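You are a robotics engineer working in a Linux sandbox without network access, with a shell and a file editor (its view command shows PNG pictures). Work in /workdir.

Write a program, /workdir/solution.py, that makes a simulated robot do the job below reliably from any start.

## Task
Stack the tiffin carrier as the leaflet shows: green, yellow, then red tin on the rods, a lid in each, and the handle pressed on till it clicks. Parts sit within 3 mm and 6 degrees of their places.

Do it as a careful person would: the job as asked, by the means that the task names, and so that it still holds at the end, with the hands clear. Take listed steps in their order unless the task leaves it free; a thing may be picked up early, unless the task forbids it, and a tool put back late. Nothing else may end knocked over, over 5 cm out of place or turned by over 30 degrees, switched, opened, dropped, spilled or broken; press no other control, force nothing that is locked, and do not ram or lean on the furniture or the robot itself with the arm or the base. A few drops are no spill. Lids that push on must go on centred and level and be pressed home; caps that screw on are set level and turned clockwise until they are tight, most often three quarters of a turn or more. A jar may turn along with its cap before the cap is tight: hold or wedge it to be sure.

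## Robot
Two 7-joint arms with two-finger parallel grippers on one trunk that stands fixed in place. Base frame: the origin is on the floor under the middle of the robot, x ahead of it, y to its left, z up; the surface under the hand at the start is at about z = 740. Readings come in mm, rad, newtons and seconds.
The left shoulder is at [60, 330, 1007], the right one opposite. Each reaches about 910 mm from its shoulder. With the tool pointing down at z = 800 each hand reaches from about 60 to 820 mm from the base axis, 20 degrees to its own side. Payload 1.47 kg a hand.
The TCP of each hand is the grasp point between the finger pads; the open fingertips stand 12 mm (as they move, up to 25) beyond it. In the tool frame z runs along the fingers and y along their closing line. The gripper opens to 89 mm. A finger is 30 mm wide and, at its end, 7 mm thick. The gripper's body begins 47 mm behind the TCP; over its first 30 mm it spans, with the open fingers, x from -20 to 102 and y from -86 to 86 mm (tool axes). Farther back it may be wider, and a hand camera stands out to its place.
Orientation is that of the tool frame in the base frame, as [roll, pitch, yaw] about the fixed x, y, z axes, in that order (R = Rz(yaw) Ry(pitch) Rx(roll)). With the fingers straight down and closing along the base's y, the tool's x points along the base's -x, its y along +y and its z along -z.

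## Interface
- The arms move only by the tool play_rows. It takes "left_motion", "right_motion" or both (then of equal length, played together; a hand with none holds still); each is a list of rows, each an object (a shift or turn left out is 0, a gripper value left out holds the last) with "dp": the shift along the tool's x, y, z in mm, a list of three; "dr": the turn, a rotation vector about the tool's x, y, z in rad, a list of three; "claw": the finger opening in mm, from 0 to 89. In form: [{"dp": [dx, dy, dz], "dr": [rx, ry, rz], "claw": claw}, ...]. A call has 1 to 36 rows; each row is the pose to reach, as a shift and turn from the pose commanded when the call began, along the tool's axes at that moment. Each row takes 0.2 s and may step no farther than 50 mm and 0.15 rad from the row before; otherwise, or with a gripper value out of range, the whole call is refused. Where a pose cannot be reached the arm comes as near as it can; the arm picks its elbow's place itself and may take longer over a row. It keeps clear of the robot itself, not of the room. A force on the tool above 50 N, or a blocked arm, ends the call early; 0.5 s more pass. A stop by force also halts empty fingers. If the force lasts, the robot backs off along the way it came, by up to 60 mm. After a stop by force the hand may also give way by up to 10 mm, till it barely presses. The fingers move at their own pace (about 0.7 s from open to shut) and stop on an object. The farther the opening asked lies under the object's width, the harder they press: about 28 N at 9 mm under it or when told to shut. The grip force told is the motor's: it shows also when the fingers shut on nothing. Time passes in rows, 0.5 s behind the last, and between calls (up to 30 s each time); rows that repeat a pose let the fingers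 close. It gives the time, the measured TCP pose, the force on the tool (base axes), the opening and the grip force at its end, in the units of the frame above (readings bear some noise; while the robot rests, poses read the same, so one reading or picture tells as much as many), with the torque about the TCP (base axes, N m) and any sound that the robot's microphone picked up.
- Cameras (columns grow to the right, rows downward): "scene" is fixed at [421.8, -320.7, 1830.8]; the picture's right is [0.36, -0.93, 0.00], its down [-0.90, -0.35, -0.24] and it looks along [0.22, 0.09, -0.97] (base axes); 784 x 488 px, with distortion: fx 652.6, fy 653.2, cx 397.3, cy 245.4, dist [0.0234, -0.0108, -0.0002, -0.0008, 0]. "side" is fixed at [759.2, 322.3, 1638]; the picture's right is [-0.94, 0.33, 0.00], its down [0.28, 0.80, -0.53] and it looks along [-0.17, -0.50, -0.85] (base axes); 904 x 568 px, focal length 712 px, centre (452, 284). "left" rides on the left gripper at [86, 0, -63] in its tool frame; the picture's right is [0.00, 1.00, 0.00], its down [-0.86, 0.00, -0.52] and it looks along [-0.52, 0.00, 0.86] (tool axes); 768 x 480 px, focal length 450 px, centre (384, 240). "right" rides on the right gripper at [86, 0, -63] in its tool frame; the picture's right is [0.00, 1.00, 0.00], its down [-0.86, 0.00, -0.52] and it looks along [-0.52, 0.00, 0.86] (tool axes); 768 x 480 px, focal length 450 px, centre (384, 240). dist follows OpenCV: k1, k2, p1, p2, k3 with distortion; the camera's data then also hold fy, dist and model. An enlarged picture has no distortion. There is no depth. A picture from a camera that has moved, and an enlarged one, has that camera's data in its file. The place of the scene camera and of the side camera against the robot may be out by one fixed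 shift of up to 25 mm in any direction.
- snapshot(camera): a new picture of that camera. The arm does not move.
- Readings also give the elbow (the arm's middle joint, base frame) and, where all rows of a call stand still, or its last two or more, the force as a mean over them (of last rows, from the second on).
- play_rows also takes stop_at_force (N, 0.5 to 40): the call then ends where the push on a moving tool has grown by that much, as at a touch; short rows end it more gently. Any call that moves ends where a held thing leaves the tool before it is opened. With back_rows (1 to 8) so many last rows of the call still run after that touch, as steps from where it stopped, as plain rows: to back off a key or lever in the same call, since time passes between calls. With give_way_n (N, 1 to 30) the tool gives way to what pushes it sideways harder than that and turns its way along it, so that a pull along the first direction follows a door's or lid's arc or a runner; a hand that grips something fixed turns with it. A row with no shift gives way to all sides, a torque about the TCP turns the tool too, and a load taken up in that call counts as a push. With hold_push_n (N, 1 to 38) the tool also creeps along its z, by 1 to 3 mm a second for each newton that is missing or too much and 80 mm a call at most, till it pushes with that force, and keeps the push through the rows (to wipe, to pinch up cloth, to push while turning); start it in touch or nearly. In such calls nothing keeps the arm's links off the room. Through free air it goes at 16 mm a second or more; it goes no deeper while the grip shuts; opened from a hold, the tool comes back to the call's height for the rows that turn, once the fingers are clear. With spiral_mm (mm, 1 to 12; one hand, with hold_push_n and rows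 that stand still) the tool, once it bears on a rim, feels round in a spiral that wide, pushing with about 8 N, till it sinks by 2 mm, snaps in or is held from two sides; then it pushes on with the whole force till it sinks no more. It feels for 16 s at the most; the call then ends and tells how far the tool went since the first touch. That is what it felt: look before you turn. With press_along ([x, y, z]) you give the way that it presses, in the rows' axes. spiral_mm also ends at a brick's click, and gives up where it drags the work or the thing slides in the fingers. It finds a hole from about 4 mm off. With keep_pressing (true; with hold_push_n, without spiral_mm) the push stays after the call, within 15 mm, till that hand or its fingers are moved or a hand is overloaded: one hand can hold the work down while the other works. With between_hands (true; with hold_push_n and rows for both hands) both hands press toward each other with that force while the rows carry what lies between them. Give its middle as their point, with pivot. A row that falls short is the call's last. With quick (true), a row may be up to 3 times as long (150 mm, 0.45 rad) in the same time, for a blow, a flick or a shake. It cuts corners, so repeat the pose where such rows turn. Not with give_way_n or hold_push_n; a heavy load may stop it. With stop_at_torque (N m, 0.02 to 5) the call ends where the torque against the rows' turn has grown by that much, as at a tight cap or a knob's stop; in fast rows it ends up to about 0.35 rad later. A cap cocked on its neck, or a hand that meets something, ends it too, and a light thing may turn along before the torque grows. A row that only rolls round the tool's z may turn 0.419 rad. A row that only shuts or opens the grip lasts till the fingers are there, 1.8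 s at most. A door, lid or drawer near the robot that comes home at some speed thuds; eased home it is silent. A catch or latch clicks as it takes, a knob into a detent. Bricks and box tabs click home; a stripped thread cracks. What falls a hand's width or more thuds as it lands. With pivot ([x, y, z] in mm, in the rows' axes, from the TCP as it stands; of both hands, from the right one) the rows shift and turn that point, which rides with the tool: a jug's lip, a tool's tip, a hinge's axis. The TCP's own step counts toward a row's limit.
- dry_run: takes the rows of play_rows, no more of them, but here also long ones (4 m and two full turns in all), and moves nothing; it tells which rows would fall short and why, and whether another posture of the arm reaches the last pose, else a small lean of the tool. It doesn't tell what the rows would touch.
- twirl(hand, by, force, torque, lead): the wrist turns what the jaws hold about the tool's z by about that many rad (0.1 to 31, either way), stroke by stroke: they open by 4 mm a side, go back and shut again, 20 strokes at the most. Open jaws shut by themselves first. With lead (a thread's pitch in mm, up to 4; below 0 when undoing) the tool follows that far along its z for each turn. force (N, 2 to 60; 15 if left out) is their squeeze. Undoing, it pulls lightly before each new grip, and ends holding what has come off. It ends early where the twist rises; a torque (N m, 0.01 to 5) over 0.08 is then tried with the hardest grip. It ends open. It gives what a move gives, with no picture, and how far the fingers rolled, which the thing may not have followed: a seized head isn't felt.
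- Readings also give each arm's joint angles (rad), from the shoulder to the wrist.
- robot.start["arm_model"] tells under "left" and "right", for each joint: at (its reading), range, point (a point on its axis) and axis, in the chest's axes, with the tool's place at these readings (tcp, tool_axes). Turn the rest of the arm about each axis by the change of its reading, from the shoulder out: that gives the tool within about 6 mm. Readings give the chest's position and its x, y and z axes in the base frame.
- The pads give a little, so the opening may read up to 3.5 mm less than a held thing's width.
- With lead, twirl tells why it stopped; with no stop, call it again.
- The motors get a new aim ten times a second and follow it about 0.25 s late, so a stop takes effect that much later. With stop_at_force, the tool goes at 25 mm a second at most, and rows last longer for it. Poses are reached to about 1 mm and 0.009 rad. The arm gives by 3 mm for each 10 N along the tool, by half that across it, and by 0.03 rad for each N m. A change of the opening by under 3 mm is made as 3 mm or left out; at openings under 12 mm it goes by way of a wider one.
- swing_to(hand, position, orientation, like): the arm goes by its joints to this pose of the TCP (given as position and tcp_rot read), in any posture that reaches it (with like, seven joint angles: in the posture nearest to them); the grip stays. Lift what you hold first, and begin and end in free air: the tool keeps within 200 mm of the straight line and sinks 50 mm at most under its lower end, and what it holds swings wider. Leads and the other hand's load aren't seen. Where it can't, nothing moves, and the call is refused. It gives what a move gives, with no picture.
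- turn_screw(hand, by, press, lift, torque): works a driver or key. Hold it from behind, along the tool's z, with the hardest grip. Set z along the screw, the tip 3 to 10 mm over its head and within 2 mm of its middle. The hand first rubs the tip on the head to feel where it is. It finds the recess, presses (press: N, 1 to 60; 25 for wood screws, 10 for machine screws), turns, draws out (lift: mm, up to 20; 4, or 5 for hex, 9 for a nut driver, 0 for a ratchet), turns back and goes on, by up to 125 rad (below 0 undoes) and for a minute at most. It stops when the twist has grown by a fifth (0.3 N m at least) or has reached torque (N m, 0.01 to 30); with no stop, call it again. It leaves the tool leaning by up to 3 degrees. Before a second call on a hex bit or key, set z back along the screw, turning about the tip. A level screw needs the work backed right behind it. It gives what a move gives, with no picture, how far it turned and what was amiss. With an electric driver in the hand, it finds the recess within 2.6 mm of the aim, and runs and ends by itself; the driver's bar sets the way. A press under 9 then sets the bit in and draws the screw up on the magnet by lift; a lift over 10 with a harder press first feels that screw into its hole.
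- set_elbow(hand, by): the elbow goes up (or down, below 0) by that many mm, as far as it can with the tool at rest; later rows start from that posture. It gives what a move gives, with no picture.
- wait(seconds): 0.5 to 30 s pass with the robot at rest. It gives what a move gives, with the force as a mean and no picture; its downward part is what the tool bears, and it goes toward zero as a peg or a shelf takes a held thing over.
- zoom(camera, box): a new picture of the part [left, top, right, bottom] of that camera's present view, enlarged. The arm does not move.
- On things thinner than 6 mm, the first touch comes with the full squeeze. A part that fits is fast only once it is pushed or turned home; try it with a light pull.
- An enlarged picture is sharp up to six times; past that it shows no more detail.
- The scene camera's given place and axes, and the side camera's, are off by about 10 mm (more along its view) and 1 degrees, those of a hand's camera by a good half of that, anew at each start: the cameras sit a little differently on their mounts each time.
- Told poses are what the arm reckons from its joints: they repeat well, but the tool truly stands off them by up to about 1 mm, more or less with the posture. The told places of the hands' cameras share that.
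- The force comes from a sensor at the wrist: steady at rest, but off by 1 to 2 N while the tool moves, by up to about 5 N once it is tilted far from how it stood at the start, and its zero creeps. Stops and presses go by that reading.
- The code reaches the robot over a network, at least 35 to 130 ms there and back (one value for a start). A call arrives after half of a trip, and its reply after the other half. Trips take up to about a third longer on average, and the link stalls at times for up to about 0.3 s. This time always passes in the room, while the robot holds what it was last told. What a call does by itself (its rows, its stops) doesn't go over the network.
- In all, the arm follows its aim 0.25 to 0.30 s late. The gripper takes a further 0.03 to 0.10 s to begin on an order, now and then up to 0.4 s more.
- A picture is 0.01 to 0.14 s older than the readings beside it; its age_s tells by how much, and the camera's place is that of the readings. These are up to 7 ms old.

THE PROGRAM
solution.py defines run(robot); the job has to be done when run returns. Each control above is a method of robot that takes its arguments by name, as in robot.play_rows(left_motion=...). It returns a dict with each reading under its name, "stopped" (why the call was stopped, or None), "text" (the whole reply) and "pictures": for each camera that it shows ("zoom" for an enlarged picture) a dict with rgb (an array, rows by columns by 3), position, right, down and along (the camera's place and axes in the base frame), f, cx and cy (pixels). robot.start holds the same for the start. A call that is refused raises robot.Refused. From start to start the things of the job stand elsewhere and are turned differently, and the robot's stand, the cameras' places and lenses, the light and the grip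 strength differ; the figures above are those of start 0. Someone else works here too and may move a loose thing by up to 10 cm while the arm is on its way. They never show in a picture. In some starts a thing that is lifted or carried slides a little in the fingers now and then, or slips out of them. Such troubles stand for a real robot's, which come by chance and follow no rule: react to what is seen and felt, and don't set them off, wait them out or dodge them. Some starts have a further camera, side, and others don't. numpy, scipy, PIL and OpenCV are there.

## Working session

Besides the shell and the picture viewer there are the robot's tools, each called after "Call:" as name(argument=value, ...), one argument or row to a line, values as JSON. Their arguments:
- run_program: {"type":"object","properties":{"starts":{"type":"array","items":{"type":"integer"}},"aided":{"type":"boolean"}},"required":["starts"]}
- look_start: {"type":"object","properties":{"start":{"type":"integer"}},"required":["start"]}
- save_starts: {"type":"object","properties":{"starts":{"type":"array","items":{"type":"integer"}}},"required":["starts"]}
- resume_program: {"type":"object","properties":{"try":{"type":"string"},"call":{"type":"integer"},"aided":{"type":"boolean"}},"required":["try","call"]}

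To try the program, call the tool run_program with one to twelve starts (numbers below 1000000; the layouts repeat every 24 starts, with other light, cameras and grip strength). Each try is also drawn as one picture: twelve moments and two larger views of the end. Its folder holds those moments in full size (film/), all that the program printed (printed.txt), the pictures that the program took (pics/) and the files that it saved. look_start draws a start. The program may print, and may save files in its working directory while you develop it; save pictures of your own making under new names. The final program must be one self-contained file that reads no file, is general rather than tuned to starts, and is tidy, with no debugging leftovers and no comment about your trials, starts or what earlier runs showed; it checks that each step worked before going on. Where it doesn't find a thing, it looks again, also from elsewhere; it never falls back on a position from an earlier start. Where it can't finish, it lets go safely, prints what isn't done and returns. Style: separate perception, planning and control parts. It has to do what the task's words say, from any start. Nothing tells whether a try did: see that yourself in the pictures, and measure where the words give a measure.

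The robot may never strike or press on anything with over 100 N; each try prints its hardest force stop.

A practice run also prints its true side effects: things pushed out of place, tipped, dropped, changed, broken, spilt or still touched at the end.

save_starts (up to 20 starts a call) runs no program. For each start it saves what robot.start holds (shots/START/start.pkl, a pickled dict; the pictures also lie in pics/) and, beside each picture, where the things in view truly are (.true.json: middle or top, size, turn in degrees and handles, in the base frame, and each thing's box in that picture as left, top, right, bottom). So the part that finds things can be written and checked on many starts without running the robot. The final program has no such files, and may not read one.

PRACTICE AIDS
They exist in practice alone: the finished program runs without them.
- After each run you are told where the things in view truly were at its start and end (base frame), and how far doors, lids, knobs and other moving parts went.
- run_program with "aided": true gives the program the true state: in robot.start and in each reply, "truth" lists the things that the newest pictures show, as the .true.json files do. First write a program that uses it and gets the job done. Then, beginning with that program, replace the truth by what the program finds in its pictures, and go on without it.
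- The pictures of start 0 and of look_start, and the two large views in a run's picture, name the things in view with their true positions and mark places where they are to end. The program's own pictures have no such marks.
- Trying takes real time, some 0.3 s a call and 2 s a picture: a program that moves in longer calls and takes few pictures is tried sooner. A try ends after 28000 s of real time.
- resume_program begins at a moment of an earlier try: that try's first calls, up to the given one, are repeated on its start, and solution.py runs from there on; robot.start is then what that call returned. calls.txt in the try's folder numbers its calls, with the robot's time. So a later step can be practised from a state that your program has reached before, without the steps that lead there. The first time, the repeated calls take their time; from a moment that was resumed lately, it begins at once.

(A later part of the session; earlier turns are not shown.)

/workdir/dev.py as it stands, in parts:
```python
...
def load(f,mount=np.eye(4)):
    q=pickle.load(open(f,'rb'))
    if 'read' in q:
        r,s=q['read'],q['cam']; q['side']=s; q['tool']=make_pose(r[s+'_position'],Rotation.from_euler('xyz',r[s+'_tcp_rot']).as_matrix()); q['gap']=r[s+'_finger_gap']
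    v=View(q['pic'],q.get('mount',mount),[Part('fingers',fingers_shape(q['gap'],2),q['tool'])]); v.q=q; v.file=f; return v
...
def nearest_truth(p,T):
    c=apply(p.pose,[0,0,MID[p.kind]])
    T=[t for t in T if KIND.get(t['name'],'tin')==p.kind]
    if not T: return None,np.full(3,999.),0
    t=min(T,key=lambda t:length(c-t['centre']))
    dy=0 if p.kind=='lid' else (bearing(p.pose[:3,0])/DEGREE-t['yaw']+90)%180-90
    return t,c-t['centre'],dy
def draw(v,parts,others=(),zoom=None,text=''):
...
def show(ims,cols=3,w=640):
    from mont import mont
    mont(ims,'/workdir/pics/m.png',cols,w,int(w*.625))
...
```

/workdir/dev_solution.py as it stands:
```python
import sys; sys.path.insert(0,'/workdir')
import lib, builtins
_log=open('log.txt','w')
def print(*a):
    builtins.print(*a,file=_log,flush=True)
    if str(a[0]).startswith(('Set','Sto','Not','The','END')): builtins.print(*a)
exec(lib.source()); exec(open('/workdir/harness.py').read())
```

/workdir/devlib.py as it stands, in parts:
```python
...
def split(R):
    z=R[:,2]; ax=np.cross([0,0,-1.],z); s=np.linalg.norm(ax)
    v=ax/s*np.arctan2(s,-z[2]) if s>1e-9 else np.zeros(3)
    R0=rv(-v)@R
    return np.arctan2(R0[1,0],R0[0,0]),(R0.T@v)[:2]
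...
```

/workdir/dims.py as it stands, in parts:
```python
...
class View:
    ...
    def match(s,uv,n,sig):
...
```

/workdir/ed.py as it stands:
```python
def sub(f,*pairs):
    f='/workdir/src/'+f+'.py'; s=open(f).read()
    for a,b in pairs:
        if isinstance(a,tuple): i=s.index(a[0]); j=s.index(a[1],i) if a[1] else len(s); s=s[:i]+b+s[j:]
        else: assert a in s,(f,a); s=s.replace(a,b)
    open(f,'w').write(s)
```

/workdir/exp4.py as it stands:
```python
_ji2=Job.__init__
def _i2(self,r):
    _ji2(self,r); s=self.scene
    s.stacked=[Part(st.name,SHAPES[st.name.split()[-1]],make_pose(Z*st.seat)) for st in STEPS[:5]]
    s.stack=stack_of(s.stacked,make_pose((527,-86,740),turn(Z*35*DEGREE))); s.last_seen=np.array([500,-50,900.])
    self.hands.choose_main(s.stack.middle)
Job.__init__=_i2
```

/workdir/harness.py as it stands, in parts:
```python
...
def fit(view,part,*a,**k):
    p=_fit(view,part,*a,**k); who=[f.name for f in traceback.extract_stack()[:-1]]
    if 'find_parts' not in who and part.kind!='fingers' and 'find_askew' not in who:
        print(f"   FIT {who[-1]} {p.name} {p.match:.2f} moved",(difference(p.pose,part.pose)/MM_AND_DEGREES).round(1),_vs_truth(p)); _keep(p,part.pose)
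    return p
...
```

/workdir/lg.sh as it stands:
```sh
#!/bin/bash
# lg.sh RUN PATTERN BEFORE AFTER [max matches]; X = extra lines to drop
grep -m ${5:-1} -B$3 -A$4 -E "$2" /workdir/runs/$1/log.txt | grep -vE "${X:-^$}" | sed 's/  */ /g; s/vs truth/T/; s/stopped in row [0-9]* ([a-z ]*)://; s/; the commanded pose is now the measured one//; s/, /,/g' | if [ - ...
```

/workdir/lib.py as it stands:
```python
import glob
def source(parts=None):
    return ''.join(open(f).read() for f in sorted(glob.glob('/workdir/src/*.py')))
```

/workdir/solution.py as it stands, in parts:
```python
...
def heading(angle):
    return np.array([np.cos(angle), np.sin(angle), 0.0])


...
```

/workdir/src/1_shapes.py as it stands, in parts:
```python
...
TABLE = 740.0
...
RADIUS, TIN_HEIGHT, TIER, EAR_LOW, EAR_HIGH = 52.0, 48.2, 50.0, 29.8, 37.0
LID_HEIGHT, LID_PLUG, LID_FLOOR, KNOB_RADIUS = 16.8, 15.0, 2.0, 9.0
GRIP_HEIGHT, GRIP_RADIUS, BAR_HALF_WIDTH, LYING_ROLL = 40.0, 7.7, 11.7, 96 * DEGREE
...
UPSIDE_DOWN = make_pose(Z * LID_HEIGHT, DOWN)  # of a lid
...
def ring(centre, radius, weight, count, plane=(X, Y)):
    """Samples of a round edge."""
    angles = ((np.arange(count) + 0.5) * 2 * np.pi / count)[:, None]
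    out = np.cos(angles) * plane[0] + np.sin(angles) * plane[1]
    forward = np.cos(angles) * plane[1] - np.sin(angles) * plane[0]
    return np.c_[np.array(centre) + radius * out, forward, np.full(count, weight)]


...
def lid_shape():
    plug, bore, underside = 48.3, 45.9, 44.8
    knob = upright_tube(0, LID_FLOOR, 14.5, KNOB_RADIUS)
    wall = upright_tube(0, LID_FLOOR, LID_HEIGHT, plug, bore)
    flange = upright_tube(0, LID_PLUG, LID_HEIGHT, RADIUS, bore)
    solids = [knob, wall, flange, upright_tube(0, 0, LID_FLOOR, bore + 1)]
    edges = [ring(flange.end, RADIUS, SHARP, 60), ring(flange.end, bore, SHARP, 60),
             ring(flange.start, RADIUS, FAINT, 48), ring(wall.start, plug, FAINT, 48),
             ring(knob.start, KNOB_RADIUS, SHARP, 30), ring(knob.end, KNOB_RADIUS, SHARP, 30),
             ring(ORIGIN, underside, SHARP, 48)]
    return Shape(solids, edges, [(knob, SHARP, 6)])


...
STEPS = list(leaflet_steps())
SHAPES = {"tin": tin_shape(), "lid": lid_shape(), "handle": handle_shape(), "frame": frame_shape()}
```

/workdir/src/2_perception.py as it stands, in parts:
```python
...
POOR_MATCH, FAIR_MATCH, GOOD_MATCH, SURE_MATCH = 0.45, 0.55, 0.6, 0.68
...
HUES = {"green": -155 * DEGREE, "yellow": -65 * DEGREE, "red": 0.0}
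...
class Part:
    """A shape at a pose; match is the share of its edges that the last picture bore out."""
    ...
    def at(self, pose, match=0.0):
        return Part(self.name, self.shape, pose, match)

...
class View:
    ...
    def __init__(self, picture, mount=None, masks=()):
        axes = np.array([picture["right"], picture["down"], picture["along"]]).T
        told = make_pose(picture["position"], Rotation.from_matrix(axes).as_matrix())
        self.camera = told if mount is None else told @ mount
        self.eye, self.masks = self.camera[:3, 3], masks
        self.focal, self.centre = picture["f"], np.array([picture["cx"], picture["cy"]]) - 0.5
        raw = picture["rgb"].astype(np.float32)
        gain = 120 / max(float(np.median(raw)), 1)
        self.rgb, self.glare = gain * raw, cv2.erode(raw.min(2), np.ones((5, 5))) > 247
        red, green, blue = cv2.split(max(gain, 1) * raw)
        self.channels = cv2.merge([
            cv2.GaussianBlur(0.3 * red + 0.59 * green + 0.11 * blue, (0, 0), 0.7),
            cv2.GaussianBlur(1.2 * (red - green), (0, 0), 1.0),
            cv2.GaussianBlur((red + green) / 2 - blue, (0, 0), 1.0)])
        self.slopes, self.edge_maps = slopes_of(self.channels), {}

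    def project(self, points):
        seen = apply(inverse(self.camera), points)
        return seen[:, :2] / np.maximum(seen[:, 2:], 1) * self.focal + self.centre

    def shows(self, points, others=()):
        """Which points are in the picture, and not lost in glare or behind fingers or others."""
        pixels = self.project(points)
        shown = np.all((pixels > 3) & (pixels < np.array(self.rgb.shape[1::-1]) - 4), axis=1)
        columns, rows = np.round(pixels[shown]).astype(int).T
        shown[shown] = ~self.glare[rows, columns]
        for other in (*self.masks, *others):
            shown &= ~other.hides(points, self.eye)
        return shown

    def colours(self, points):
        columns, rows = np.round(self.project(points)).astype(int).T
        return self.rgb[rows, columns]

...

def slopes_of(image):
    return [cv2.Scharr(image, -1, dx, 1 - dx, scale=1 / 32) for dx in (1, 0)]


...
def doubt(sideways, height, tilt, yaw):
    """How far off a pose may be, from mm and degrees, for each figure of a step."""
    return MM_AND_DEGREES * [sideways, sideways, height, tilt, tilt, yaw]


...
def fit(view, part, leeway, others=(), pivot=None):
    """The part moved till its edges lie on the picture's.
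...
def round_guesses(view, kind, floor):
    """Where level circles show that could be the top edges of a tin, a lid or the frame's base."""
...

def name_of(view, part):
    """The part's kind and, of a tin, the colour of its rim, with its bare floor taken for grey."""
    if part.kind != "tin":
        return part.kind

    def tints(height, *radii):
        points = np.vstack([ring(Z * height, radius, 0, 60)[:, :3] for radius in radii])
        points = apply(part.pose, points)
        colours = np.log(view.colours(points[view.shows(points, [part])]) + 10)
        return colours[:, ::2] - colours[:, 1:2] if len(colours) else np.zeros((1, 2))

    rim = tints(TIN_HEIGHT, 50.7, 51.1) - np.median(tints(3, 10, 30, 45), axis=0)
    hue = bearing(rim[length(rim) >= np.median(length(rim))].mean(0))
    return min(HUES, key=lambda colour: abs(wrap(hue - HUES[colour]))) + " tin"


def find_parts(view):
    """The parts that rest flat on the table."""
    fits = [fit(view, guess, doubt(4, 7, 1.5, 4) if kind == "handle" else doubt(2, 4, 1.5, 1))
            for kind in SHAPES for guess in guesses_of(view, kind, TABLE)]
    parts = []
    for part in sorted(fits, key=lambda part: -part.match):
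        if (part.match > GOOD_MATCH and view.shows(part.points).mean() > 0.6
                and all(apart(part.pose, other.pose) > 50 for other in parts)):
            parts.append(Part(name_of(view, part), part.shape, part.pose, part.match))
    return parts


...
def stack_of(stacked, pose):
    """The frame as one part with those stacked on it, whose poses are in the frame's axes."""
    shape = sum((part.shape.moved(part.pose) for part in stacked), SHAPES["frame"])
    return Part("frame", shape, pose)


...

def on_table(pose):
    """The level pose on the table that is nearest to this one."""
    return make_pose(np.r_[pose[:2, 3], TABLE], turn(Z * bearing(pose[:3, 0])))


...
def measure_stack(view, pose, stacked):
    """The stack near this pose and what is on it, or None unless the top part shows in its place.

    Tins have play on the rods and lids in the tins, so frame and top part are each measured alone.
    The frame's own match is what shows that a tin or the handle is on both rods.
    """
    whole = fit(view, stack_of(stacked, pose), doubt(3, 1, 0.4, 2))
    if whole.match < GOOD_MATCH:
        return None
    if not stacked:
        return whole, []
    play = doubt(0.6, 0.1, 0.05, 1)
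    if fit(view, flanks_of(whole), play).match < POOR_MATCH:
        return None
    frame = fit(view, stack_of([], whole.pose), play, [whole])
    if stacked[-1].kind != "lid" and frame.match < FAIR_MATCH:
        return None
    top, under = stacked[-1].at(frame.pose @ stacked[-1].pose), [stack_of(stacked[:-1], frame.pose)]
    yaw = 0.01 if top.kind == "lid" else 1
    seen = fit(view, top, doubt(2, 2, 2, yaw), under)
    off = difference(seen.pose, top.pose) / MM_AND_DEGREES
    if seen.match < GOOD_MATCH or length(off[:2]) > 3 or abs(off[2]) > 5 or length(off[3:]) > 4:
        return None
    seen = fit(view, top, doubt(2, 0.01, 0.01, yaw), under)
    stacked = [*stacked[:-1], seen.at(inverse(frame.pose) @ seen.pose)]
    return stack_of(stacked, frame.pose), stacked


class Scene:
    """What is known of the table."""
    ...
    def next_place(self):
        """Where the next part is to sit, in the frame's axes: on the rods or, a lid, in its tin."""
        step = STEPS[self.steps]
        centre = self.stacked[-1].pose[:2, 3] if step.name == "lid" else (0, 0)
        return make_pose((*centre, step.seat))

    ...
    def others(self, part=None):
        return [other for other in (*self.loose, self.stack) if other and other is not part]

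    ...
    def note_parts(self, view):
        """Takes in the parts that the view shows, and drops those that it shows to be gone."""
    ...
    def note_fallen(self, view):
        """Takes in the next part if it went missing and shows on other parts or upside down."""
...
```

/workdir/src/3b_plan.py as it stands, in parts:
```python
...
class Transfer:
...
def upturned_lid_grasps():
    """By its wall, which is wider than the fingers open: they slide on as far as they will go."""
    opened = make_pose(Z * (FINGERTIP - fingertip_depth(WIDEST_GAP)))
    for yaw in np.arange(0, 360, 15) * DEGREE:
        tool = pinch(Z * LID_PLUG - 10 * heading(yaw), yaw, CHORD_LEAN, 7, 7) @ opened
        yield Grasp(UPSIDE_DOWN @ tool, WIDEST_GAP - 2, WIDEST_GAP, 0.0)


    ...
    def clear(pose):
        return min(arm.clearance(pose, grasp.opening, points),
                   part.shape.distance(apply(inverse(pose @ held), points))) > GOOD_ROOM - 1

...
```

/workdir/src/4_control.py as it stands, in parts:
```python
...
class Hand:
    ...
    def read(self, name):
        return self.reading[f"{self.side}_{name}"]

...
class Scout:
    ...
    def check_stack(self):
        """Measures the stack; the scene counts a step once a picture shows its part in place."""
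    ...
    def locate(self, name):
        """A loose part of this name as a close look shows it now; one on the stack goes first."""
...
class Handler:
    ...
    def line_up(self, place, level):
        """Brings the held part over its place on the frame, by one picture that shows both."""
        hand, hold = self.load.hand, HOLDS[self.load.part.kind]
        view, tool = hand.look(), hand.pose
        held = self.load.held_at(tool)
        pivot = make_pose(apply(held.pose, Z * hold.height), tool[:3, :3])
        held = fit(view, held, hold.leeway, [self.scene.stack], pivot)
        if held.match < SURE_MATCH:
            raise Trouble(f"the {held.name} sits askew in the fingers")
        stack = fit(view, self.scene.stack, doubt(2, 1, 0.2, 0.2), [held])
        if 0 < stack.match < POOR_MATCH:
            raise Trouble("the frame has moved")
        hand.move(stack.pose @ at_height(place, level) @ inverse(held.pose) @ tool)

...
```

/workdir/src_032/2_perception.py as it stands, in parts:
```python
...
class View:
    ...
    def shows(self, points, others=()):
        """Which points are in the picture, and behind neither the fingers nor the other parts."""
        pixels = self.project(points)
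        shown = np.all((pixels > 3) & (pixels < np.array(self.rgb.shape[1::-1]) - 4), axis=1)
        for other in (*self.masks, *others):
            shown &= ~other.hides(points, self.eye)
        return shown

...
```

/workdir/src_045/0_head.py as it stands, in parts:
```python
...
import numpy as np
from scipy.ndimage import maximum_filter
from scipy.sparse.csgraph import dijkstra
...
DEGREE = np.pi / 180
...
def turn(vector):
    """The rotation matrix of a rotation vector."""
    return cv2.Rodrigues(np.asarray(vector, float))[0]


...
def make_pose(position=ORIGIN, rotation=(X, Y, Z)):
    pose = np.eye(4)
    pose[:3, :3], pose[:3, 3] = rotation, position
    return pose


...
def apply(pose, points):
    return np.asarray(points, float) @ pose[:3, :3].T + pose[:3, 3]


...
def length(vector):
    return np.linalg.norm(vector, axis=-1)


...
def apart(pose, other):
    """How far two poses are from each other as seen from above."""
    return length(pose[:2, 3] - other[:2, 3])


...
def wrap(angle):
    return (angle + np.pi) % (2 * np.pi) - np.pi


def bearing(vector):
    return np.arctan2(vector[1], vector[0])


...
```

```bash
cd /workdir; W=130 X="^ +[0-9]|measure_stack frame" ./lg.sh 049_start87 "LOOK 024" 0 60 | head -40; python - <<'E'
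import glob,re,numpy as np
T=[];F=[]
for f in sorted(glob.glob('runs/0[234]*/log.txt')):
    if int(f[5:8])<28: continue
    prev=''
    for l in open(f):
        if l.startswith('LOOK'): look=l.split()[1]
        m=re.match(r'\s+FIT measure_stack lid (\d\.\d\d) moved \[(.*?)\] vs truth \[(.*?)\]',l)
        if m and 'measure_stack lid' not in prev:
            e=np.array(m[3].split(),float); (T if abs(e).max()<8 else F).append((float(m[1]),f[5:-8],look))
        prev=l
print('true',len(T),np.percentile([t[0] for t in T],[0,2,10,50]),sorted(T)[:5]); print('false',len(F),np.percentile([t[0] for t in F],[50,90,98,100]),sorted(set(F))[-8:])
E
```

```text
LOOK 024_locate 
 SEEN lid 0.90 [738. 331. 739.] T [ 0.1 -1.9 -0.9] yaw 0.0 tilt 0.2/0
 SEEN lid 0.89 [775. 206. 739.] T [ 0.6 -1.9 -0.5] yaw 0.0 tilt 0.4/0
 SEEN handle 0.78 [702. -65. 751.] T [ 0.1 -2.4 -1.3] yaw -0.2 tilt 96.0/96
LOOK 025_locate 
 SEEN lid 0.91 [739. 331. 739.] T [ 0.6 -1.9 -0.5] yaw 0.0 tilt 0.1/0
 SEEN lid 0.90 [775. 206. 740.] T [ 1. -2. -0.] yaw 0.0 tilt 0.9/0
PICK step 3 left lid [775. 206. 740.] cost 0.5
LOOK 026_pick 
 FIT measure_part lid 0.88 moved [-1.1 0.6 -0.7 -0.2 -1. 0. ] T [-0.2 -1.4 -0.7] yaw 0.0 tilt 0.1/0
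LOOK 027_check_stack 
 FIT measure_stack lid 0.60 moved [-0. 0.1 -0.8 -0.3 -0.2 -0. ] T [-1.8 1.5 49.2] yaw 0.0 tilt 0.4/0
 FIT measure_stack lid 0.59 moved [ 0.1 0.2 -0. 0. -0. -0. ] T [-1.6 1.6 50. ] yaw 0.0 tilt 0.3/0
LOOK 028_locate 
 SEEN red tin 0.95 [ 595. -489. 740.] T [0. 0.1 0.3] yaw -0.1 tilt 0.1/0
PICK step 4 right red tin [ 595. -489. 740.] cost 0.0
LOOK 029_pick 
 FIT measure_part red tin 0.94 moved [-0.1 -0.5 -0.7 -0.1 0.1 -0.2] T [-0.1 -0.3 -0.4] yaw -0.3 tilt 0.1/0
LOOK 030_line_up 
 FIT line_up red tin 0.92 moved [ 0. 0. -0.4 0.4 -0.2 -0.5] T [-0.3 0.2 -1. ] yaw -0.3 tilt 0.9/1
 FIT line_up frame 0.69 moved [-0.2 0.4 -0. 0.1 0.2 -0.1] T [-0.4 0.6 -0.5] yaw -0.3 tilt 0.3/0
LOOK 031_line_up 
 FIT line_up red tin 0.91 moved [ 0. -0.3 -0.7 0.4 -0.2 -0.4] T [ 0.2 -0.3 -1.5] yaw -0.3 tilt 0.4/0
 FIT line_up frame 0.69 moved [ 0.1 -0.4 -0.6 -0.2 0. -0. ] T [-0.4 0.3 -1.1] yaw -0.2 tilt 0.2/0
true 184 [0.7    0.8466 0.873  0.92  ] [(0.7, '044_start117', '057_check_stack'), (0.72, '044_start117', '073_check_stack'), (0.74, '044_start117', '062_check_stack'), (0.84, '029_start57', '035_check_stack'), (0.85, '029_start54', '041_check_stack')]
false 263 [0.44 0.49 0.53 0.6 ] [(0.52, '028_start46', '027_check_stack'), (0.52, '029_start39', '027_check_stack'), (0.52, '031_start49', '013_check_stack'), (0.53, '031_start39', '024_check_stack'), (0.53, '042_start107', '014_check_stack'), (0.54, '049_start110', '023_check_stack'), (0.54, '049_start110', '028_check_stack'), (0.6, '049_start87', '027_check_stack')]
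```

```bash
cd /workdir; cat > t_top.py <<'E'
from dev import *
import dev
from multiprocessing import Pool
_f=fit; log=[]
def f2(*a,**k):
    p=_f(*a,**k); log.append(p); return p
dev.fit=f2
def one(f):
    v=load(f); q=v.q
    if q.get('stack') is None or not q['truth'] or 'stacked' not in q: return []
    fr=[t for t in q['truth'] if t['name']=='tiffin frame']
    if fr and length(np.array(fr[0]['centre'][:2])-q['stack'][:2,3])>8: return []
    s=Scene(); s.stacked=[Part(a,SHAPES[a.split()[-1]],p) for a,p in q['stacked']]; out=[]
    for k in range(2):
        if s.steps>=7: break
        st=STEPS[s.steps]; kind=st.name.split()[-1]; top=Part(st.name,SHAPES[kind],s.next_place())
        t,e,dy=nearest_truth(top.at(q['stack']@top.pose),q['truth']); true=abs(e).max()<7 and t['tilt']<4
        log.clear(); r=measure_stack(v,on_table(q['stack']),s.stacked+[top]); m=[p for p in log if p.name==st.name]
        ratio=0
        if kind=='lid' and m:
            c=lambda z,*R:np.median(v.colours(apply(m[0].pose,np.vstack([ring(Z*z,x,0,24)[:,:3] for x in R]))).mean(1)); ratio=c(14.5,3,6)/c(2,20,30,40)
        out.append((kind,bool(true),bool(r),m[0].match if m else 0,log[0].match,ratio,f))
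        if not(r and true): break
        s.stacked=r[1]
    return out
F=[f for f in sorted(glob.glob('runs/0*/*check_stack.pkl')) if int(f[5:8])>=28]
R=sum(Pool(2).map(one,F),[]); pickle.dump(R,open('top.pkl','wb'))
for kind in('tin','lid','handle'):
    for true in(True,False):
        r=[x for x in R if x[:2]==(kind,true)]; m=[x for x in r if x[3]]
        print(kind,true,len(r),'accepted',sum(x[2] for x in r),'top',np.percentile([x[3] for x in m] or [0],[0,1,10,50,90,99,100]),'knob',np.percentile([x[5] for x in m] or [0],[0,1,50,99,100]))
        print('    ',[(x[6][5:-16],round(float(x[3]),2)) for x in r if x[2]!=true][:8], [(x[6][5:-16],round(float(x[3]),2)) for x in sorted(m,key=lambda x:x[3]*(1 if true else -1))[:4]])
E
time python t_top.py; python - <<'E'
from dev import *
f='runs/049_start87/027_check_stack.pkl'; v=load(f); n,pose,m,_,_=pickle.load(open(f[:-3]+'fit','rb'))[-2]; p=Part(n,SHAPES['lid'],pose,m)
show([draw(v,[],zoom=p),draw(v,[p],zoom=p)],2,600)
E
```

```text
tin True 122 accepted 122 top [0.72 0.81 0.87 0.92 0.94 0.95 0.96] knob [0. 0. 0. 0. 0.]
     [] [('044_start117/010', 0.72), ('044_start117/067', 0.8), ('044_start111/010', 0.84), ('038_start2/019', 0.84)]
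tin False 154 accepted 0 top [0. 0. 0. 0. 0. 0. 0.] knob [0. 0. 0. 0. 0.]
     [] []
lid True 120 accepted 119 top [0.62 0.73 0.88 0.91 0.93 0.94 0.95] knob [0.37 0.41 0.53 0.66 0.69]
     [('044_start117/072', 0.73)] [('044_start117/056', 0.62), ('044_start117/072', 0.73), ('044_start117/057', 0.74), ('044_start117/073', 0.77)]
lid False 288 accepted 4 top [0.32 0.36 0.41 0.46 0.54 0.6  0.62] knob [1.   1.   1.33 1.68 1.72]
     [('044_start117/014', 0.62), ('044_start117/027', 0.6), ('044_start117/107', 0.62), ('049_start87/027', 0.6)] [('044_start117/107', 0.62), ('044_start117/014', 0.62), ('049_start87/027', 0.6), ('044_start117/027', 0.6)]
handle True 35 accepted 34 top [0.83 0.83 0.84 0.87 0.89 0.89 0.89] knob [0. 0. 0. 0. 0.]
     [('029_start54/049', 0.0)] [('039_start16/056', 0.83), ('028_start41/059', 0.83), ('029_start48/045', 0.84), ('031_start39/064', 0.84)]
handle False 130 accepted 0 top [0.16 0.16 0.19 0.22 0.27 0.32 0.34] knob [0. 0. 0. 0. 0.]
     [] [('039_start16/051', 0.34), ('038_start16/075', 0.3), ('028_start36/044', 0.29), ('028_start41/050', 0.28)]
real	1m27.949s
user	2m43.070s
sys	0m5.185s
```

View /workdir/pics/m.png

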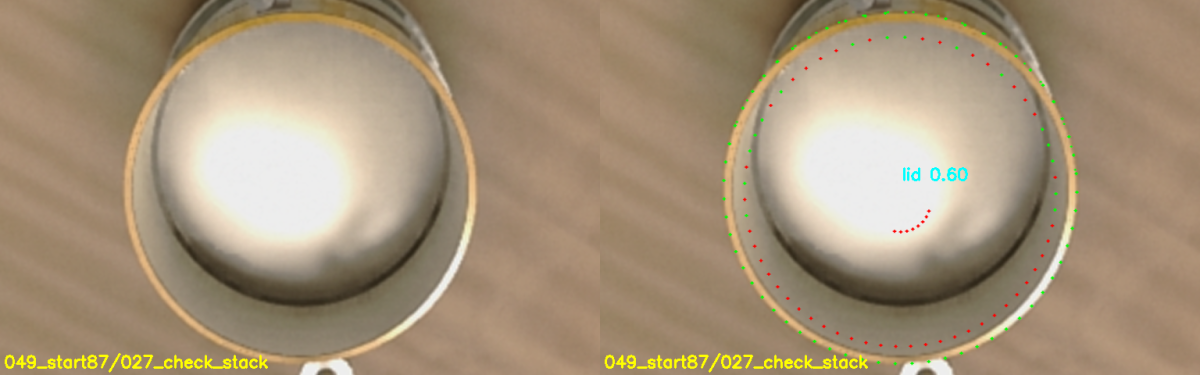

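```bash
cd /workdir; cat > e1.py <<'E'
from ed import sub
sub('2_perception',
(('        raw = picture["rgb"]','        self.channels ='),'''        self.raw = picture["rgb"].astype(np.float32)
        gain = 120 / max(float(np.median(self.raw)), 1)
        self.rgb = gain * self.raw
        red, green, blue = cv2.split(max(gain, 1) * self.raw)
'''),
('and not lost in glare or behind fingers or others.','and behind neither the fingers nor the other parts.'),
('''        columns, rows = np.round(pixels[shown]).astype(int).T
        shown[shown] = ~self.glare[rows, columns]
''',''),
('''def slopes_of(''','''class Glare:
    """The patches of a view that are burnt out to white, which hide edges like a part does."""

    def __init__(self, view):
        self.view, self.darkest = view, cv2.erode(view.raw.min(2), np.ones((5, 5)))

    def hides(self, points, _eye):
        return map_coordinates(self.darkest, self.view.project(points).T[::-1], order=0) > 247


def slopes_of('''),
('''def on_table(''','''def shows_knob(view, lid):
    """Whether the lid's middle is darker than the rest, which tells it from an empty tin."""

    def brightness(height, *radii):
        points = apply(lid.pose, circles(height, radii))
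        return np.median(view.colours(points[view.shows(points)]))

    return brightness(KNOB_HEIGHT, 3, 6) < 0.85 * brightness(LID_FLOOR, 20, 30, 40)


def on_table('''),
('''def name_of(''','''def circles(height, radii):
    return np.vstack([ring(Z * height, radius, 0, 60)[:, :3] for radius in radii])


def name_of('''),
('''        points = np.vstack([ring(Z * height, radius, 0, 60)[:, :3] for radius in radii])
        points = apply(part.pose, points)
''','''        points = apply(part.pose, circles(height, radii))
'''),
('''    seen = fit(view, top, doubt(2, 0.01''','''    if top.kind == "lid" and not shows_knob(view, seen):
        return None
    seen = fit(view, top, doubt(2, 0.01'''))
sub('2_perception',
(('def circles(','def find_parts'),'''def colours_on(view, part, height, *radii):
    """The colours that show along level circles round the part's axis; grey if none does."""
    circles = np.vstack([ring(Z * height, radius, 0, 60)[:, :3] for radius in radii])
    points = apply(part.pose, circles)
    colours = view.colours(points[view.shows(points, [part])])
    return colours if len(colours) else np.full((1, 3), 120.0)


def shows_knob(view, lid):
    """Whether the lid's middle is darker than the rest, which tells it from an empty tin."""
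    knob = np.median(colours_on(view, lid, KNOB_HEIGHT, 3, 6))
    return knob < 0.85 * np.median(colours_on(view, lid, LID_FLOOR, 20, 30, 40))


def name_of(view, part):
    """The part's kind and, of a tin, the colour of its rim, with its bare floor taken for grey."""
    if part.kind != "tin":
        return part.kind

    def tints(height, *radii):
        colours = np.log(colours_on(view, part, height, *radii) + 10)
        return colours[:, ::2] - colours[:, 1:2]

    rim = tints(TIN_HEIGHT, 50.7, 51.1) - np.median(tints(3, 10, 30, 45), axis=0)
    hue = bearing(rim[length(rim) >= np.median(length(rim))].mean(0))
    return min(HUES, key=lambda colour: abs(wrap(hue - HUES[colour]))) + " tin"


'''))
s=open('src/2_perception.py').read(); i=s.rindex('def shows_knob'); s=s[:i]+s[s.index('def on_table',i):]; open('src/2_perception.py','w').write(s)
sub('1_shapes',('LID_HEIGHT, LID_PLUG, LID_FLOOR, KNOB_RADIUS = 16.8, 15.0, 2.0, 9.0','LID_HEIGHT, LID_PLUG, LID_FLOOR, KNOB_HEIGHT, KNOB_RADIUS = 16.8, 15.0, 2.0, 14.5, 9.0'),('LID_FLOOR, 14.5, KNOB','LID_FLOOR, KNOB_HEIGHT, KNOB'))
sub('0_head',('import maximum_filter','import map_coordinates, maximum_filter'))
sub('4_control',('hold.leeway, [self.scene.stack], pivot','hold.leeway, [self.scene.stack, Glare(view)], pivot'))
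E
python e1.py; python lint.py; python t_top.py;  W=130 X="^ +[0-9]|measure_stack frame" ./lg.sh 044_start117 "LOOK 072" 0 12; grep -A12 "LOOK 049" runs/029_start54/log.txt | grep -E "FIT|LOOK" | cut -c1-130 | head -8
```

```text
unused ['run']
undefined []
local unused hides {'_eye'}
1793 lines
tin True 122 accepted 122 top [0.7  0.79 0.87 0.92 0.94 0.95 0.96] knob [0. 0. 0. 0. 0.]
     [] [('044_start117/010', 0.7), ('044_start117/067', 0.78), ('044_start111/010', 0.84), ('038_start2/019', 0.84)]
tin False 153 accepted 0 top [0. 0. 0. 0. 0. 0. 0.] knob [0. 0. 0. 0. 0.]
     [] []
lid True 120 accepted 118 top [0.71 0.76 0.88 0.91 0.93 0.94 0.95] knob [0.37 0.41 0.53 0.59 0.61]
     [('044_start117/056', 0.0), ('044_start117/072', 0.0)] [('044_start117/057', 0.71), ('044_start117/073', 0.74), ('029_start57/035', 0.85), ('029_start54/041', 0.85)]
lid False 288 accepted 0 top [0.32 0.36 0.41 0.44 0.5  0.54 0.55] knob [1.03 1.04 1.37 1.68 1.73]
     [] [('031_start49/025', 0.55), ('029_start48/020', 0.55), ('049_start110/023', 0.54), ('028_start42/024', 0.54)]
handle True 35 accepted 34 top [0.83 0.83 0.84 0.87 0.89 0.89 0.89] knob [0. 0. 0. 0. 0.]
     [('029_start54/049', 0.0)] [('039_start16/056', 0.83), ('028_start41/059', 0.83), ('029_start48/045', 0.84), ('031_start39/064', 0.84)]
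handle False 130 accepted 0 top [0.14 0.14 0.17 0.21 0.25 0.3  0.33] knob [0. 0. 0. 0. 0.]
     [] [('039_start16/051', 0.33), ('028_start41/054', 0.27), ('028_start45/043', 0.26), ('042_start107/045', 0.26)]
LOOK 072_check_stack 
 FIT best_new lid 0.32 moved [-0. -0.9 1.4 -2. -0.1 0. ] T [ 49.9 -383. -29.4] yaw 0.0 tilt 2.0/0
 FIT best_new lid 0.45 moved [ 6.1 2.9 18.7 -1.5 1.9 0. ] T [-11.2 -10. -0.9] yaw 0.0 tilt 2.4/0
 FIT best_new lid 0.22 moved [-0.6 2.2 7.8 -2.5 0.1 0. ] T [ 5.1 2.4 -12.2] yaw 0.0 tilt 2.5/0
 FIT best_new lid 0.05 moved [ 0.3 -0.2 -1.2 -0.2 -1.7 -0. ] T [-363.2 -147.2 -29.7] yaw 0.0 tilt 1.7/0
 FIT best_new lid 0.11 moved [ 0.6 -0.5 -0.8 -1.9 0.7 -0. ] T [-363.2 -337.1 -31.9] yaw 0.0 tilt 2.1/0
 FIT best_new lid 0.38 moved [-3.9 0.6 10.8 -0.4 2. -0. ] T [-1.3 -1.6 24. ] yaw 0.0 tilt 2.1/0
 FIT best_new lid 0.29 moved [-0.7 -0. -0. 1.5 -1.8 0. ] T [ 55.3 -348.6 0.4] yaw 0.0 tilt 2.4/0
 FIT best_new lid 0.53 moved [ -4. -2.1 -11.2 -3.1 5.3 0. ] T [-1. -0.6 -5.5] yaw 0.0 tilt 6.2/0
 FIT best_new lid 0.32 moved [ 0.2 0.1 -2. 2.4 -1.4 -0. ] T [ 63.6 -286.6 4. ] yaw 0.0 tilt 2.8/0
 FIT best_new lid 0.54 moved [-0.4 -0.5 -0.9 -1.6 1.2 0. ] T [-1.3 -0.8 -6.5] yaw 0.0 tilt 8.0/0
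 FIT best_new lid 0.53 moved [ -0.1 -2.3 -0.8 -10.8 0.4 0. ] T [-1.1 -0.7 -6.1] yaw 0.0 tilt 6.1/0
LOOK 049_check_stack 
   FIT measure_stack frame 0.88 moved [ 0.4  0.5  1.1  0.1 -0.3  0.2] vs truth [1.4 0.4 1.1] yaw 0.2 tilt 0.3/0
   FIT measure_stack frame 0.00 moved [0. 0. 0. 0. 0. 0.] vs truth [1.4 0.4 1.1] yaw 0.2 tilt 0.3/0
   FIT measure_stack frame 0.88 moved [ 0.4  0.5  1.1  0.1 -0.3  0.2] vs truth [1.4 0.4 1.1] yaw 0.2 tilt 0.3/0
   FIT measure_stack frame 0.00 moved [0. 0. 0. 0. 0. 0.] vs truth [1.4 0.4 1.1] yaw 0.2 tilt 0.3/0
   FIT measure_stack frame 0.56 moved [ 0.9  1.   1.   0.2 -0.4  0.6] vs truth [1.9 0.6 1. ] yaw 0.6 tilt 0.4/0
   FIT stack_guesses frame 0.49 moved [ 0.7 -1.2  0.4 -0.5 -0.1  0. ] vs truth [1.1 0.  0.8] yaw -15.7 tilt 0.5/0
   FIT stack_guesses frame 0.88 moved [ 1.4 -0.   0.7  0.1 -0.3  0.3] vs truth [1.4 0.4 1.1] yaw 0.2 tilt 0.3/0
```

```bash
cd /workdir; python - <<'E'
from dev import *
ims=[]
for d,pat in(('049_start100',None),('049_start115',None),('049_start110',None)):
    L=open(f'runs/{d}/log.txt').read().split('\n')
    for i,l in enumerate(L):
        if l.startswith('INJECT'):
            look=next(x.split()[1] for x in L[i:] if x.startswith('LOOK')); v=load(f'runs/{d}/{look}.pkl')
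            nxt=next(x for x in L[i+5:] if x.startswith(('PICK','Setback: no','Not')))
            print(d,l,look,[(t['centre'],t['tilt']) for t in v.q['truth'] if t['name']=='tin lid'],'->',nxt[:50])
            if d!='049_start110': ims.append(draw(v,[]))
show(ims,2,640)
E
grep -E "PICK|Setb|INJ" runs/049_start110/log.txt | tail -28 | cut -c1-70
```

```text
049_start100 INJECT lid step 1 at 56 017_check_stack [([599.0, 184.0, 748.0], 0), ([639.0, -272.0, 774.0], 38), ([697.0, 17.0, 748.0], 0)] -> Setback: no lid is to be found.
049_start100 INJECT lid step 1 at 83 164_check_stack [([599.0, 184.0, 748.0], 0), ([639.0, -272.0, 774.0], 38), ([657.0, -98.0, 775.0], 40)] -> Setback: no lid is to be found.
049_start115 INJECT lid step 1 at 75 015_check_stack [([779.0, 262.0, 748.0], 0), ([616.0, -211.0, 748.0], 0), ([712.0, 71.0, 748.0], 0)] -> PICK step 1 right lid [ 616. -210.  740.] cost 0.0
049_start115 INJECT lid step 1 at 56 018_check_stack [([779.0, 262.0, 748.0], 0), ([616.0, -184.0, 775.0], 41), ([712.0, 71.0, 748.0], 0)] -> Setback: no lid is to be found.
049_start110 INJECT lid step 5 at 59 044_check_stack [] -> PICK step 5 left lid [456.  96. 757.] cost 0.0
049_start110 INJECT lid step 5 at 73 058_check_stack [([578.0, -73.0, 836.0], 0), ([578.0, -73.0, 786.0], 0), ([538.0, -254.0, 748.0], 180)] -> PICK step 5 right lid [ 538. -253.  756.] cost 0.0
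049_start110 INJECT lid step 5 at 69 065_check_stack [([578.0, -73.0, 836.0], 0), ([578.0, -73.0, 786.0], 0), ([559.0, -190.0, 748.0], 180)] -> PICK step 5 right lid [ 559. -189.  756.] cost 0.0
049_start110 INJECT lid step 5 at 76 072_check_stack [] -> PICK step 5 right lid [ 570. -185.  757.] cost 0.0
049_start110 INJECT lid step 5 at 62 079_check_stack [([578.0, -73.0, 836.0], 0), ([578.0, -73.0, 786.0], 0), ([559.0, -317.0, 748.0], 180)] -> Not done: put on the lid, put on the handle, press
Setback: the lid has moved.
PICK step 3 left lid [631. 311. 740.] cost 0.0
PICK step 3 right lid [426.  86. 740.] cost 0.0
PICK step 4 right red tin [ 663. -463.  740.] cost 0.0
PICK step 5 left lid [864. 129. 739.] cost 3.1
PICK step 5 right lid [426.  86. 740.] cost 0.0
INJECT lid step 5 at 59
Setback: it was let fall.
PICK step 5 left lid [456.  96. 757.] cost 0.0
Setback: the fingers missed the lid.
PICK step 5 right lid [457.  43. 756.] cost 0.0
Setback: the fingers missed the lid.
PICK step 5 right lid [508.  31. 756.] cost 0.0
PICK step 5 right lid [ 406. -248.  740.] cost 0.0
INJECT lid step 5 at 73
Setback: it was let fall.
PICK step 5 right lid [ 538. -253.  756.] cost 0.0
PICK step 5 right lid [ 550. -336.  740.] cost 0.0
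INJECT lid step 5 at 69
Setback: it was let fall.
PICK step 5 right lid [ 559. -189.  756.] cost 0.0
PICK step 5 right lid [ 566. -325.  740.] cost 0.0
INJECT lid step 5 at 76
Setback: it was let fall.
PICK step 5 right lid [ 570. -185.  757.] cost 0.0
PICK step 5 right lid [ 415. -232.  740.] cost 0.0
INJECT lid step 5 at 62
Setback: it was let fall.
```

View /workdir/pics/m.png

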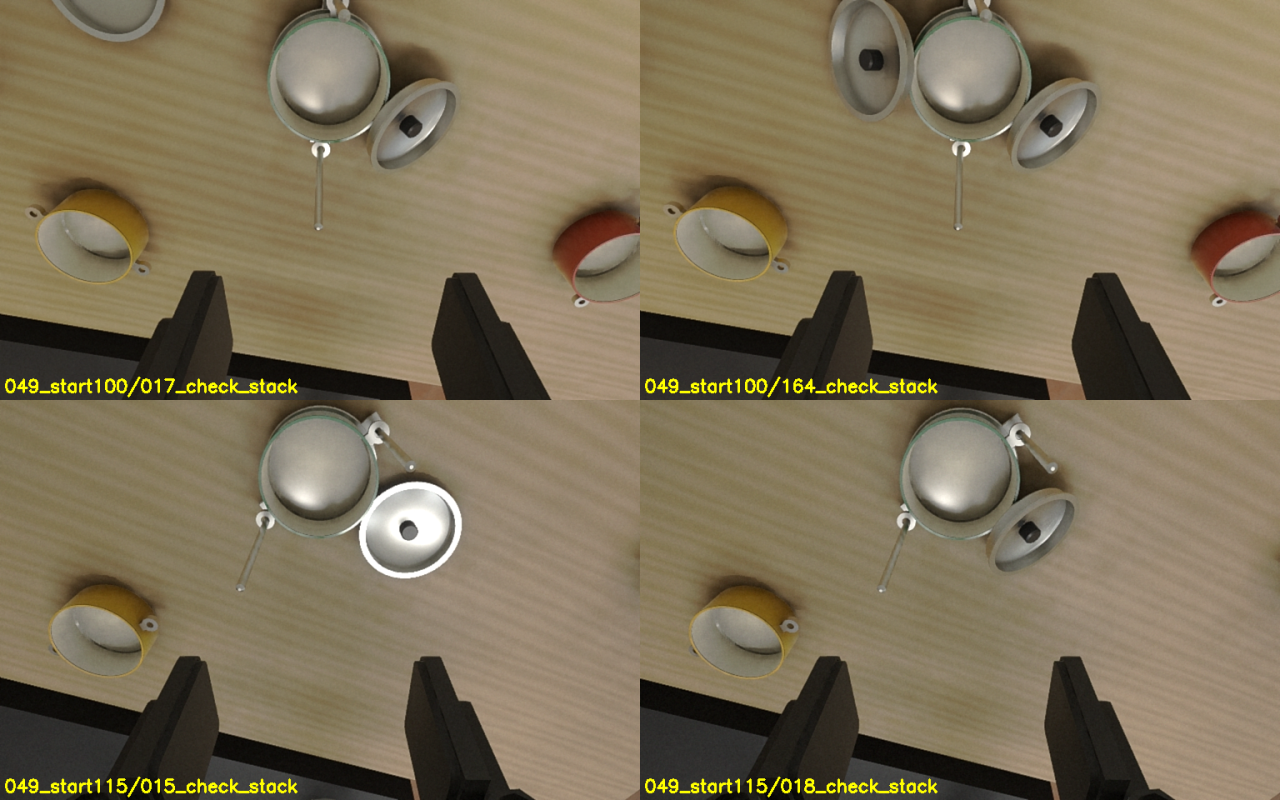

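```bash
cd /workdir; cat > e1.py <<'E'
from ed import sub
sub('2_perception',
(('def find_upturned_lid','def stack_of('),'''def find_tumbled_lid(view, stack, known):
    """A lid that leans on the stack or lies upside down, clear of the known parts, or None."""
    leaning = Part("lid", SHAPES["lid"], make_pose((82, 0, 30), turn(Y * 40 * DEGREE)))
    around = [stack.pose @ make_pose(rotation=turn(Z * way * DEGREE)) for way in range(0, 360, 15)]
    lids = [fit(view, leaning.at(pose @ leaning.pose), doubt(6, 5, 6, 0.1), known)
            for pose in around]
    lids += [fit(view, guess.at(on_table(guess.pose) @ UPSIDE_DOWN), doubt(6, 2, 0.5, 0.1), known)
             for guess in round_guesses(view, "lid", TABLE)]
    lids = [lid for lid in lids if lid.match > SURE_MATCH
            and all(apart(lid.pose, old.pose) > RADIUS for old in known)]
    return max(lids, key=lambda lid: lid.match, default=None)


'''),('find_upturned_lid(view, self.others())','find_tumbled_lid(view, self.stack, self.others())'),
('shows on other parts or upside down.','shows askew or upside down.'))
E
python e1.py; sed -i "s/'find_askew' not in who/'find_askew' not in who and 'find_tumbled_lid' not in who/" harness.py; cat > t_lean.py <<'E'
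from dev import *
from multiprocessing import Pool
def one(f):
    v=load(f); q=v.q; s=Scene(); s.stacked=[Part(a,SHAPES[a.split()[-1]],p) for a,p in q['stacked']]; s.stack=stack_of(s.stacked,q['stack'])
    s.loose=[Part(a,SHAPES[a.split()[-1]],p) for a,p in q['loose'] if a!='lid' or p[2,2]>.99]; s.last_seen=Z; t=time.time()
    s.lacks=lambda n:False; s.note_parts(v); s.lacks=lambda n:True
    def d(p):
        if not p: return '-'
        t,e,_=nearest_truth(p,q['truth']); return f"{p.match:.2f} err {length(e):.0f} tilt {np.arccos(p.pose[2,2])/DEGREE:.0f}/{t and t['tilt']} vis {v.shows(p.points,s.others(p)).mean():.1f}"
    a=d(find_tumbled_lid(v,s.stack,s.others())); b=d((s.note_fallen(v)+[None])[0])
    return f"{f[9:-4]} {a} | {b if b!=a else '='}" if a+b!='--' else None
G=lambda p:sorted(glob.glob(p))
F=G('runs/049_start100/*.pkl')[16:31]+G('runs/049_start115/*.pkl')[17:32]+G('runs/049_start110/0[45][458]*.pkl')
for l in Pool(2).map(one,F):
    if l: print(l)
F=[f for f in G('runs/029_*/*check_stack.pkl')+G('runs/029_*/*locate.pkl') if load(f).q['steps'] in(1,3,5) and 'loose' in load(f).q]
print('normal',len(F),[l for l in Pool(2).map(one,F[::2]) if l and not l.split()[1]=='-'])
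E
time python t_lean.py; W=130 X="FIT [bm]e[sa][tu][_r][ne][e_][ws]|LOOK" ./lg.sh 049_start110 "fingers missed" 10 0 2 | grep -E "feel|pick.grip|measure_part"; grep -E "pick.grip.*gap 8" runs/049_start110/log.txt | sed 's/  */ /g' | cut -c1-130
```

```text
start100/017_check_stack 0.81 err 2 tilt 38/38 vis 1.0 | =
start100/018_survey 0.89 err 1 tilt 38/38 vis 1.0 | =
start100/019_locate 0.89 err 1 tilt 38/38 vis 0.9 | =
start100/020_survey 0.90 err 2 tilt 38/38 vis 1.0 | =
start100/021_survey 0.90 err 2 tilt 38/38 vis 1.0 | =
start100/022_survey 0.86 err 1 tilt 38/38 vis 0.8 | 0.86 err 2 tilt 38/38 vis 0.8
start100/023_locate 0.89 err 1 tilt 38/38 vis 0.9 | =
start100/024_survey 0.87 err 1 tilt 38/38 vis 1.0 | =
start100/025_survey 0.90 err 2 tilt 38/38 vis 1.0 | =
start100/026_survey 0.86 err 1 tilt 38/38 vis 0.8 | =
start100/027_locate 0.89 err 1 tilt 38/38 vis 0.9 | =
start100/028_survey 0.88 err 2 tilt 38/38 vis 1.0 | =
start100/029_locate 0.89 err 1 tilt 38/38 vis 0.9 | =
start100/030_survey 0.87 err 2 tilt 38/38 vis 1.0 | =
start100/031_survey 0.91 err 2 tilt 38/38 vis 1.0 | =
start115/018_check_stack 0.81 err 2 tilt 41/41 vis 1.0 | =
start115/019_survey 0.89 err 1 tilt 41/41 vis 1.0 | =
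start115/020_survey 0.85 err 1 tilt 41/41 vis 0.7 | =
start115/021_survey 0.90 err 1 tilt 40/41 vis 1.0 | =
start115/022_locate 0.88 err 1 tilt 41/41 vis 0.9 | =
start115/023_survey 0.90 err 1 tilt 41/41 vis 1.0 | 0.90 err 2 tilt 40/41 vis 1.0
start115/024_locate 0.88 err 1 tilt 41/41 vis 0.9 | =
start115/025_survey 0.89 err 1 tilt 41/41 vis 1.0 | =
start115/026_survey 0.87 err 1 tilt 41/41 vis 0.6 | =
start115/027_survey 0.90 err 1 tilt 40/41 vis 1.0 | =
start115/028_locate 0.88 err 1 tilt 41/41 vis 0.9 | =
start115/029_survey 0.91 err 1 tilt 41/41 vis 1.0 | 0.90 err 2 tilt 40/41 vis 1.0
start115/030_locate 0.88 err 1 tilt 41/41 vis 0.9 | =
start115/031_survey 0.90 err 1 tilt 41/41 vis 1.0 | =
start115/032_survey 0.87 err 1 tilt 41/41 vis 0.7 | =
start110/044_check_stack 0.76 err 1730 tilt 180/None vis 1.0 | =
start110/045_locate 0.87 err 1730 tilt 180/None vis 0.9 | =
start110/048_locate 0.91 err 1 tilt 180/180 vis 1.0 | =
start110/054_pick 0.84 err 1730 tilt 180/None vis 1.0 | =
start110/058_check_stack 0.91 err 1 tilt 180/180 vis 1.0 | =
normal 146 ['start55/053_check_stack 0.79 err 85 tilt 35/0 vis 0.1 | 0.89 err 1 tilt 0/0 vis 0.9']
 FIT measure_part lid 0.89 moved [ 0.5 -1.2 -0.1 0.1 0.4 0. ] 
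 483.7 l pick.feel [456.3,109.3,767.9] F [0.2,0.8,1.1] gap 88.7 
 485.8 l pick.grip [456.2,109.8,767.4] F [0.1,0.2,0.6] gap 0.0 
 FIT measure_part lid 0.87 moved [ 0.2 -0.5 0.2 -0.1 0.4 0. ] T [0.2 0.6 0.3] yaw 0.0 tilt 179.7/180
 530.2 r pick.feel [442.3,47.0,768.2] F [-0.5,0.6,0.0] gap 88.7  TOUCH 
 531.9 r pick.grip [442.2,47.3,767.8] F [-0.9,0.9,1.3] gap 0.0 
 571.5 r pick.grip [494.2, 34.4, 768.4] F [-0.6, -0.1, 0.8] gap 88.7 q [0.9,0.6,0.1,2.0,-1.5,0.8,2.4] 
 653.5 r pick.grip [530.6, -266.0, 768.8] F [0.2, -0.1, 0.7] gap 88.7 q [0.6,0.5,-0.7,2.4,1.7,1.0,-2.6] 
 738.1 r pick.grip [555.2, -203.9, 768.2] F [0.4, -0.1, -0.1] gap 88.7 q [0.3,0.5,-0.4,2.2,1.5,1.0,-2.5] 
 822.3 r pick.grip [573.0, -199.4, 768.2] F [0.7, -0.4, 1.6] gap 88.7 q [0.3,0.8,-0.5,1.7,1.2,1.4,-2.6] 
real	3m25.777s
user	6m4.640s
sys	0m4.516s
```

```bash
cd /workdir; cat > e1.py <<'E'
from ed import sub
sub('2_perception',
('''    lids = [lid for lid in lids if lid.match > SURE_MATCH
            and all''','''    lids = [lid for lid in lids
            if lid.match > SURE_MATCH and view.shows(lid.points, known).mean() > 0.5
            and all'''))
sub('3b_plan',('- 10 * heading(yaw)','- 6 * heading(yaw)'))
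E
python e1.py; (cat dev_solution.py; echo "exec(open('/workdir/exp4.py').read())") > solution.py
```

```text
(no output)
```

Call:
resume_program(
  try="043_start111",
  call=213,
  aided=true,
)

```text
start 111: the program ran to its end; ended at 720 s after 122 calls; force stops 0; side effects: none; picture: runs/050_start111/film.png
truly, at the start (base frame, mm): tiffin frame middle [525.0, -87.0, 827.0], turned 35.0 degrees; green tin middle [502.0, -301.0, 764.0], turned 131.0 degrees; tin lid middle [738.0, 333.0, 748.0], turned -103.0 degrees; yellow tin middle [568.0, 140.0, 764.0], turned 100.0 degrees; tin lid middle [687.0, -267.0, 748.0], turned -178.0 degrees; red tin middle [595.0, -489.0, 764.0], turned 16.0 degrees; tin lid middle [729.0, 127.0, 748.0], turned -70.0 degrees; tiffin handle middle [680.0, -54.0, 750.0], turned -111.0 degrees
truly, at the end (base frame, mm): tiffin frame middle [526.0, -86.0, 827.0], turned 35.0 degrees; green tin middle [527.0, -86.0, 769.0], turned -145.0 degrees; tin lid middle [527.0, -86.0, 886.0], turned -89.0 degrees; yellow tin middle [525.0, -86.0, 819.0], turned 35.0 degrees; tin lid middle [528.0, -86.0, 786.0], turned -174.0 degrees; red tin middle [527.0, -86.0, 869.0], turned 35.0 degrees; tin lid middle [525.0, -87.0, 836.0], turned -121.0 degrees; tiffin handle middle [526.0, -86.0, 920.0], turned -146.0 degrees
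Setback: the part left the fingers.
The carrier is stacked and its handle has clicked.
END clock 719.6 looks 24 cpu 34
```

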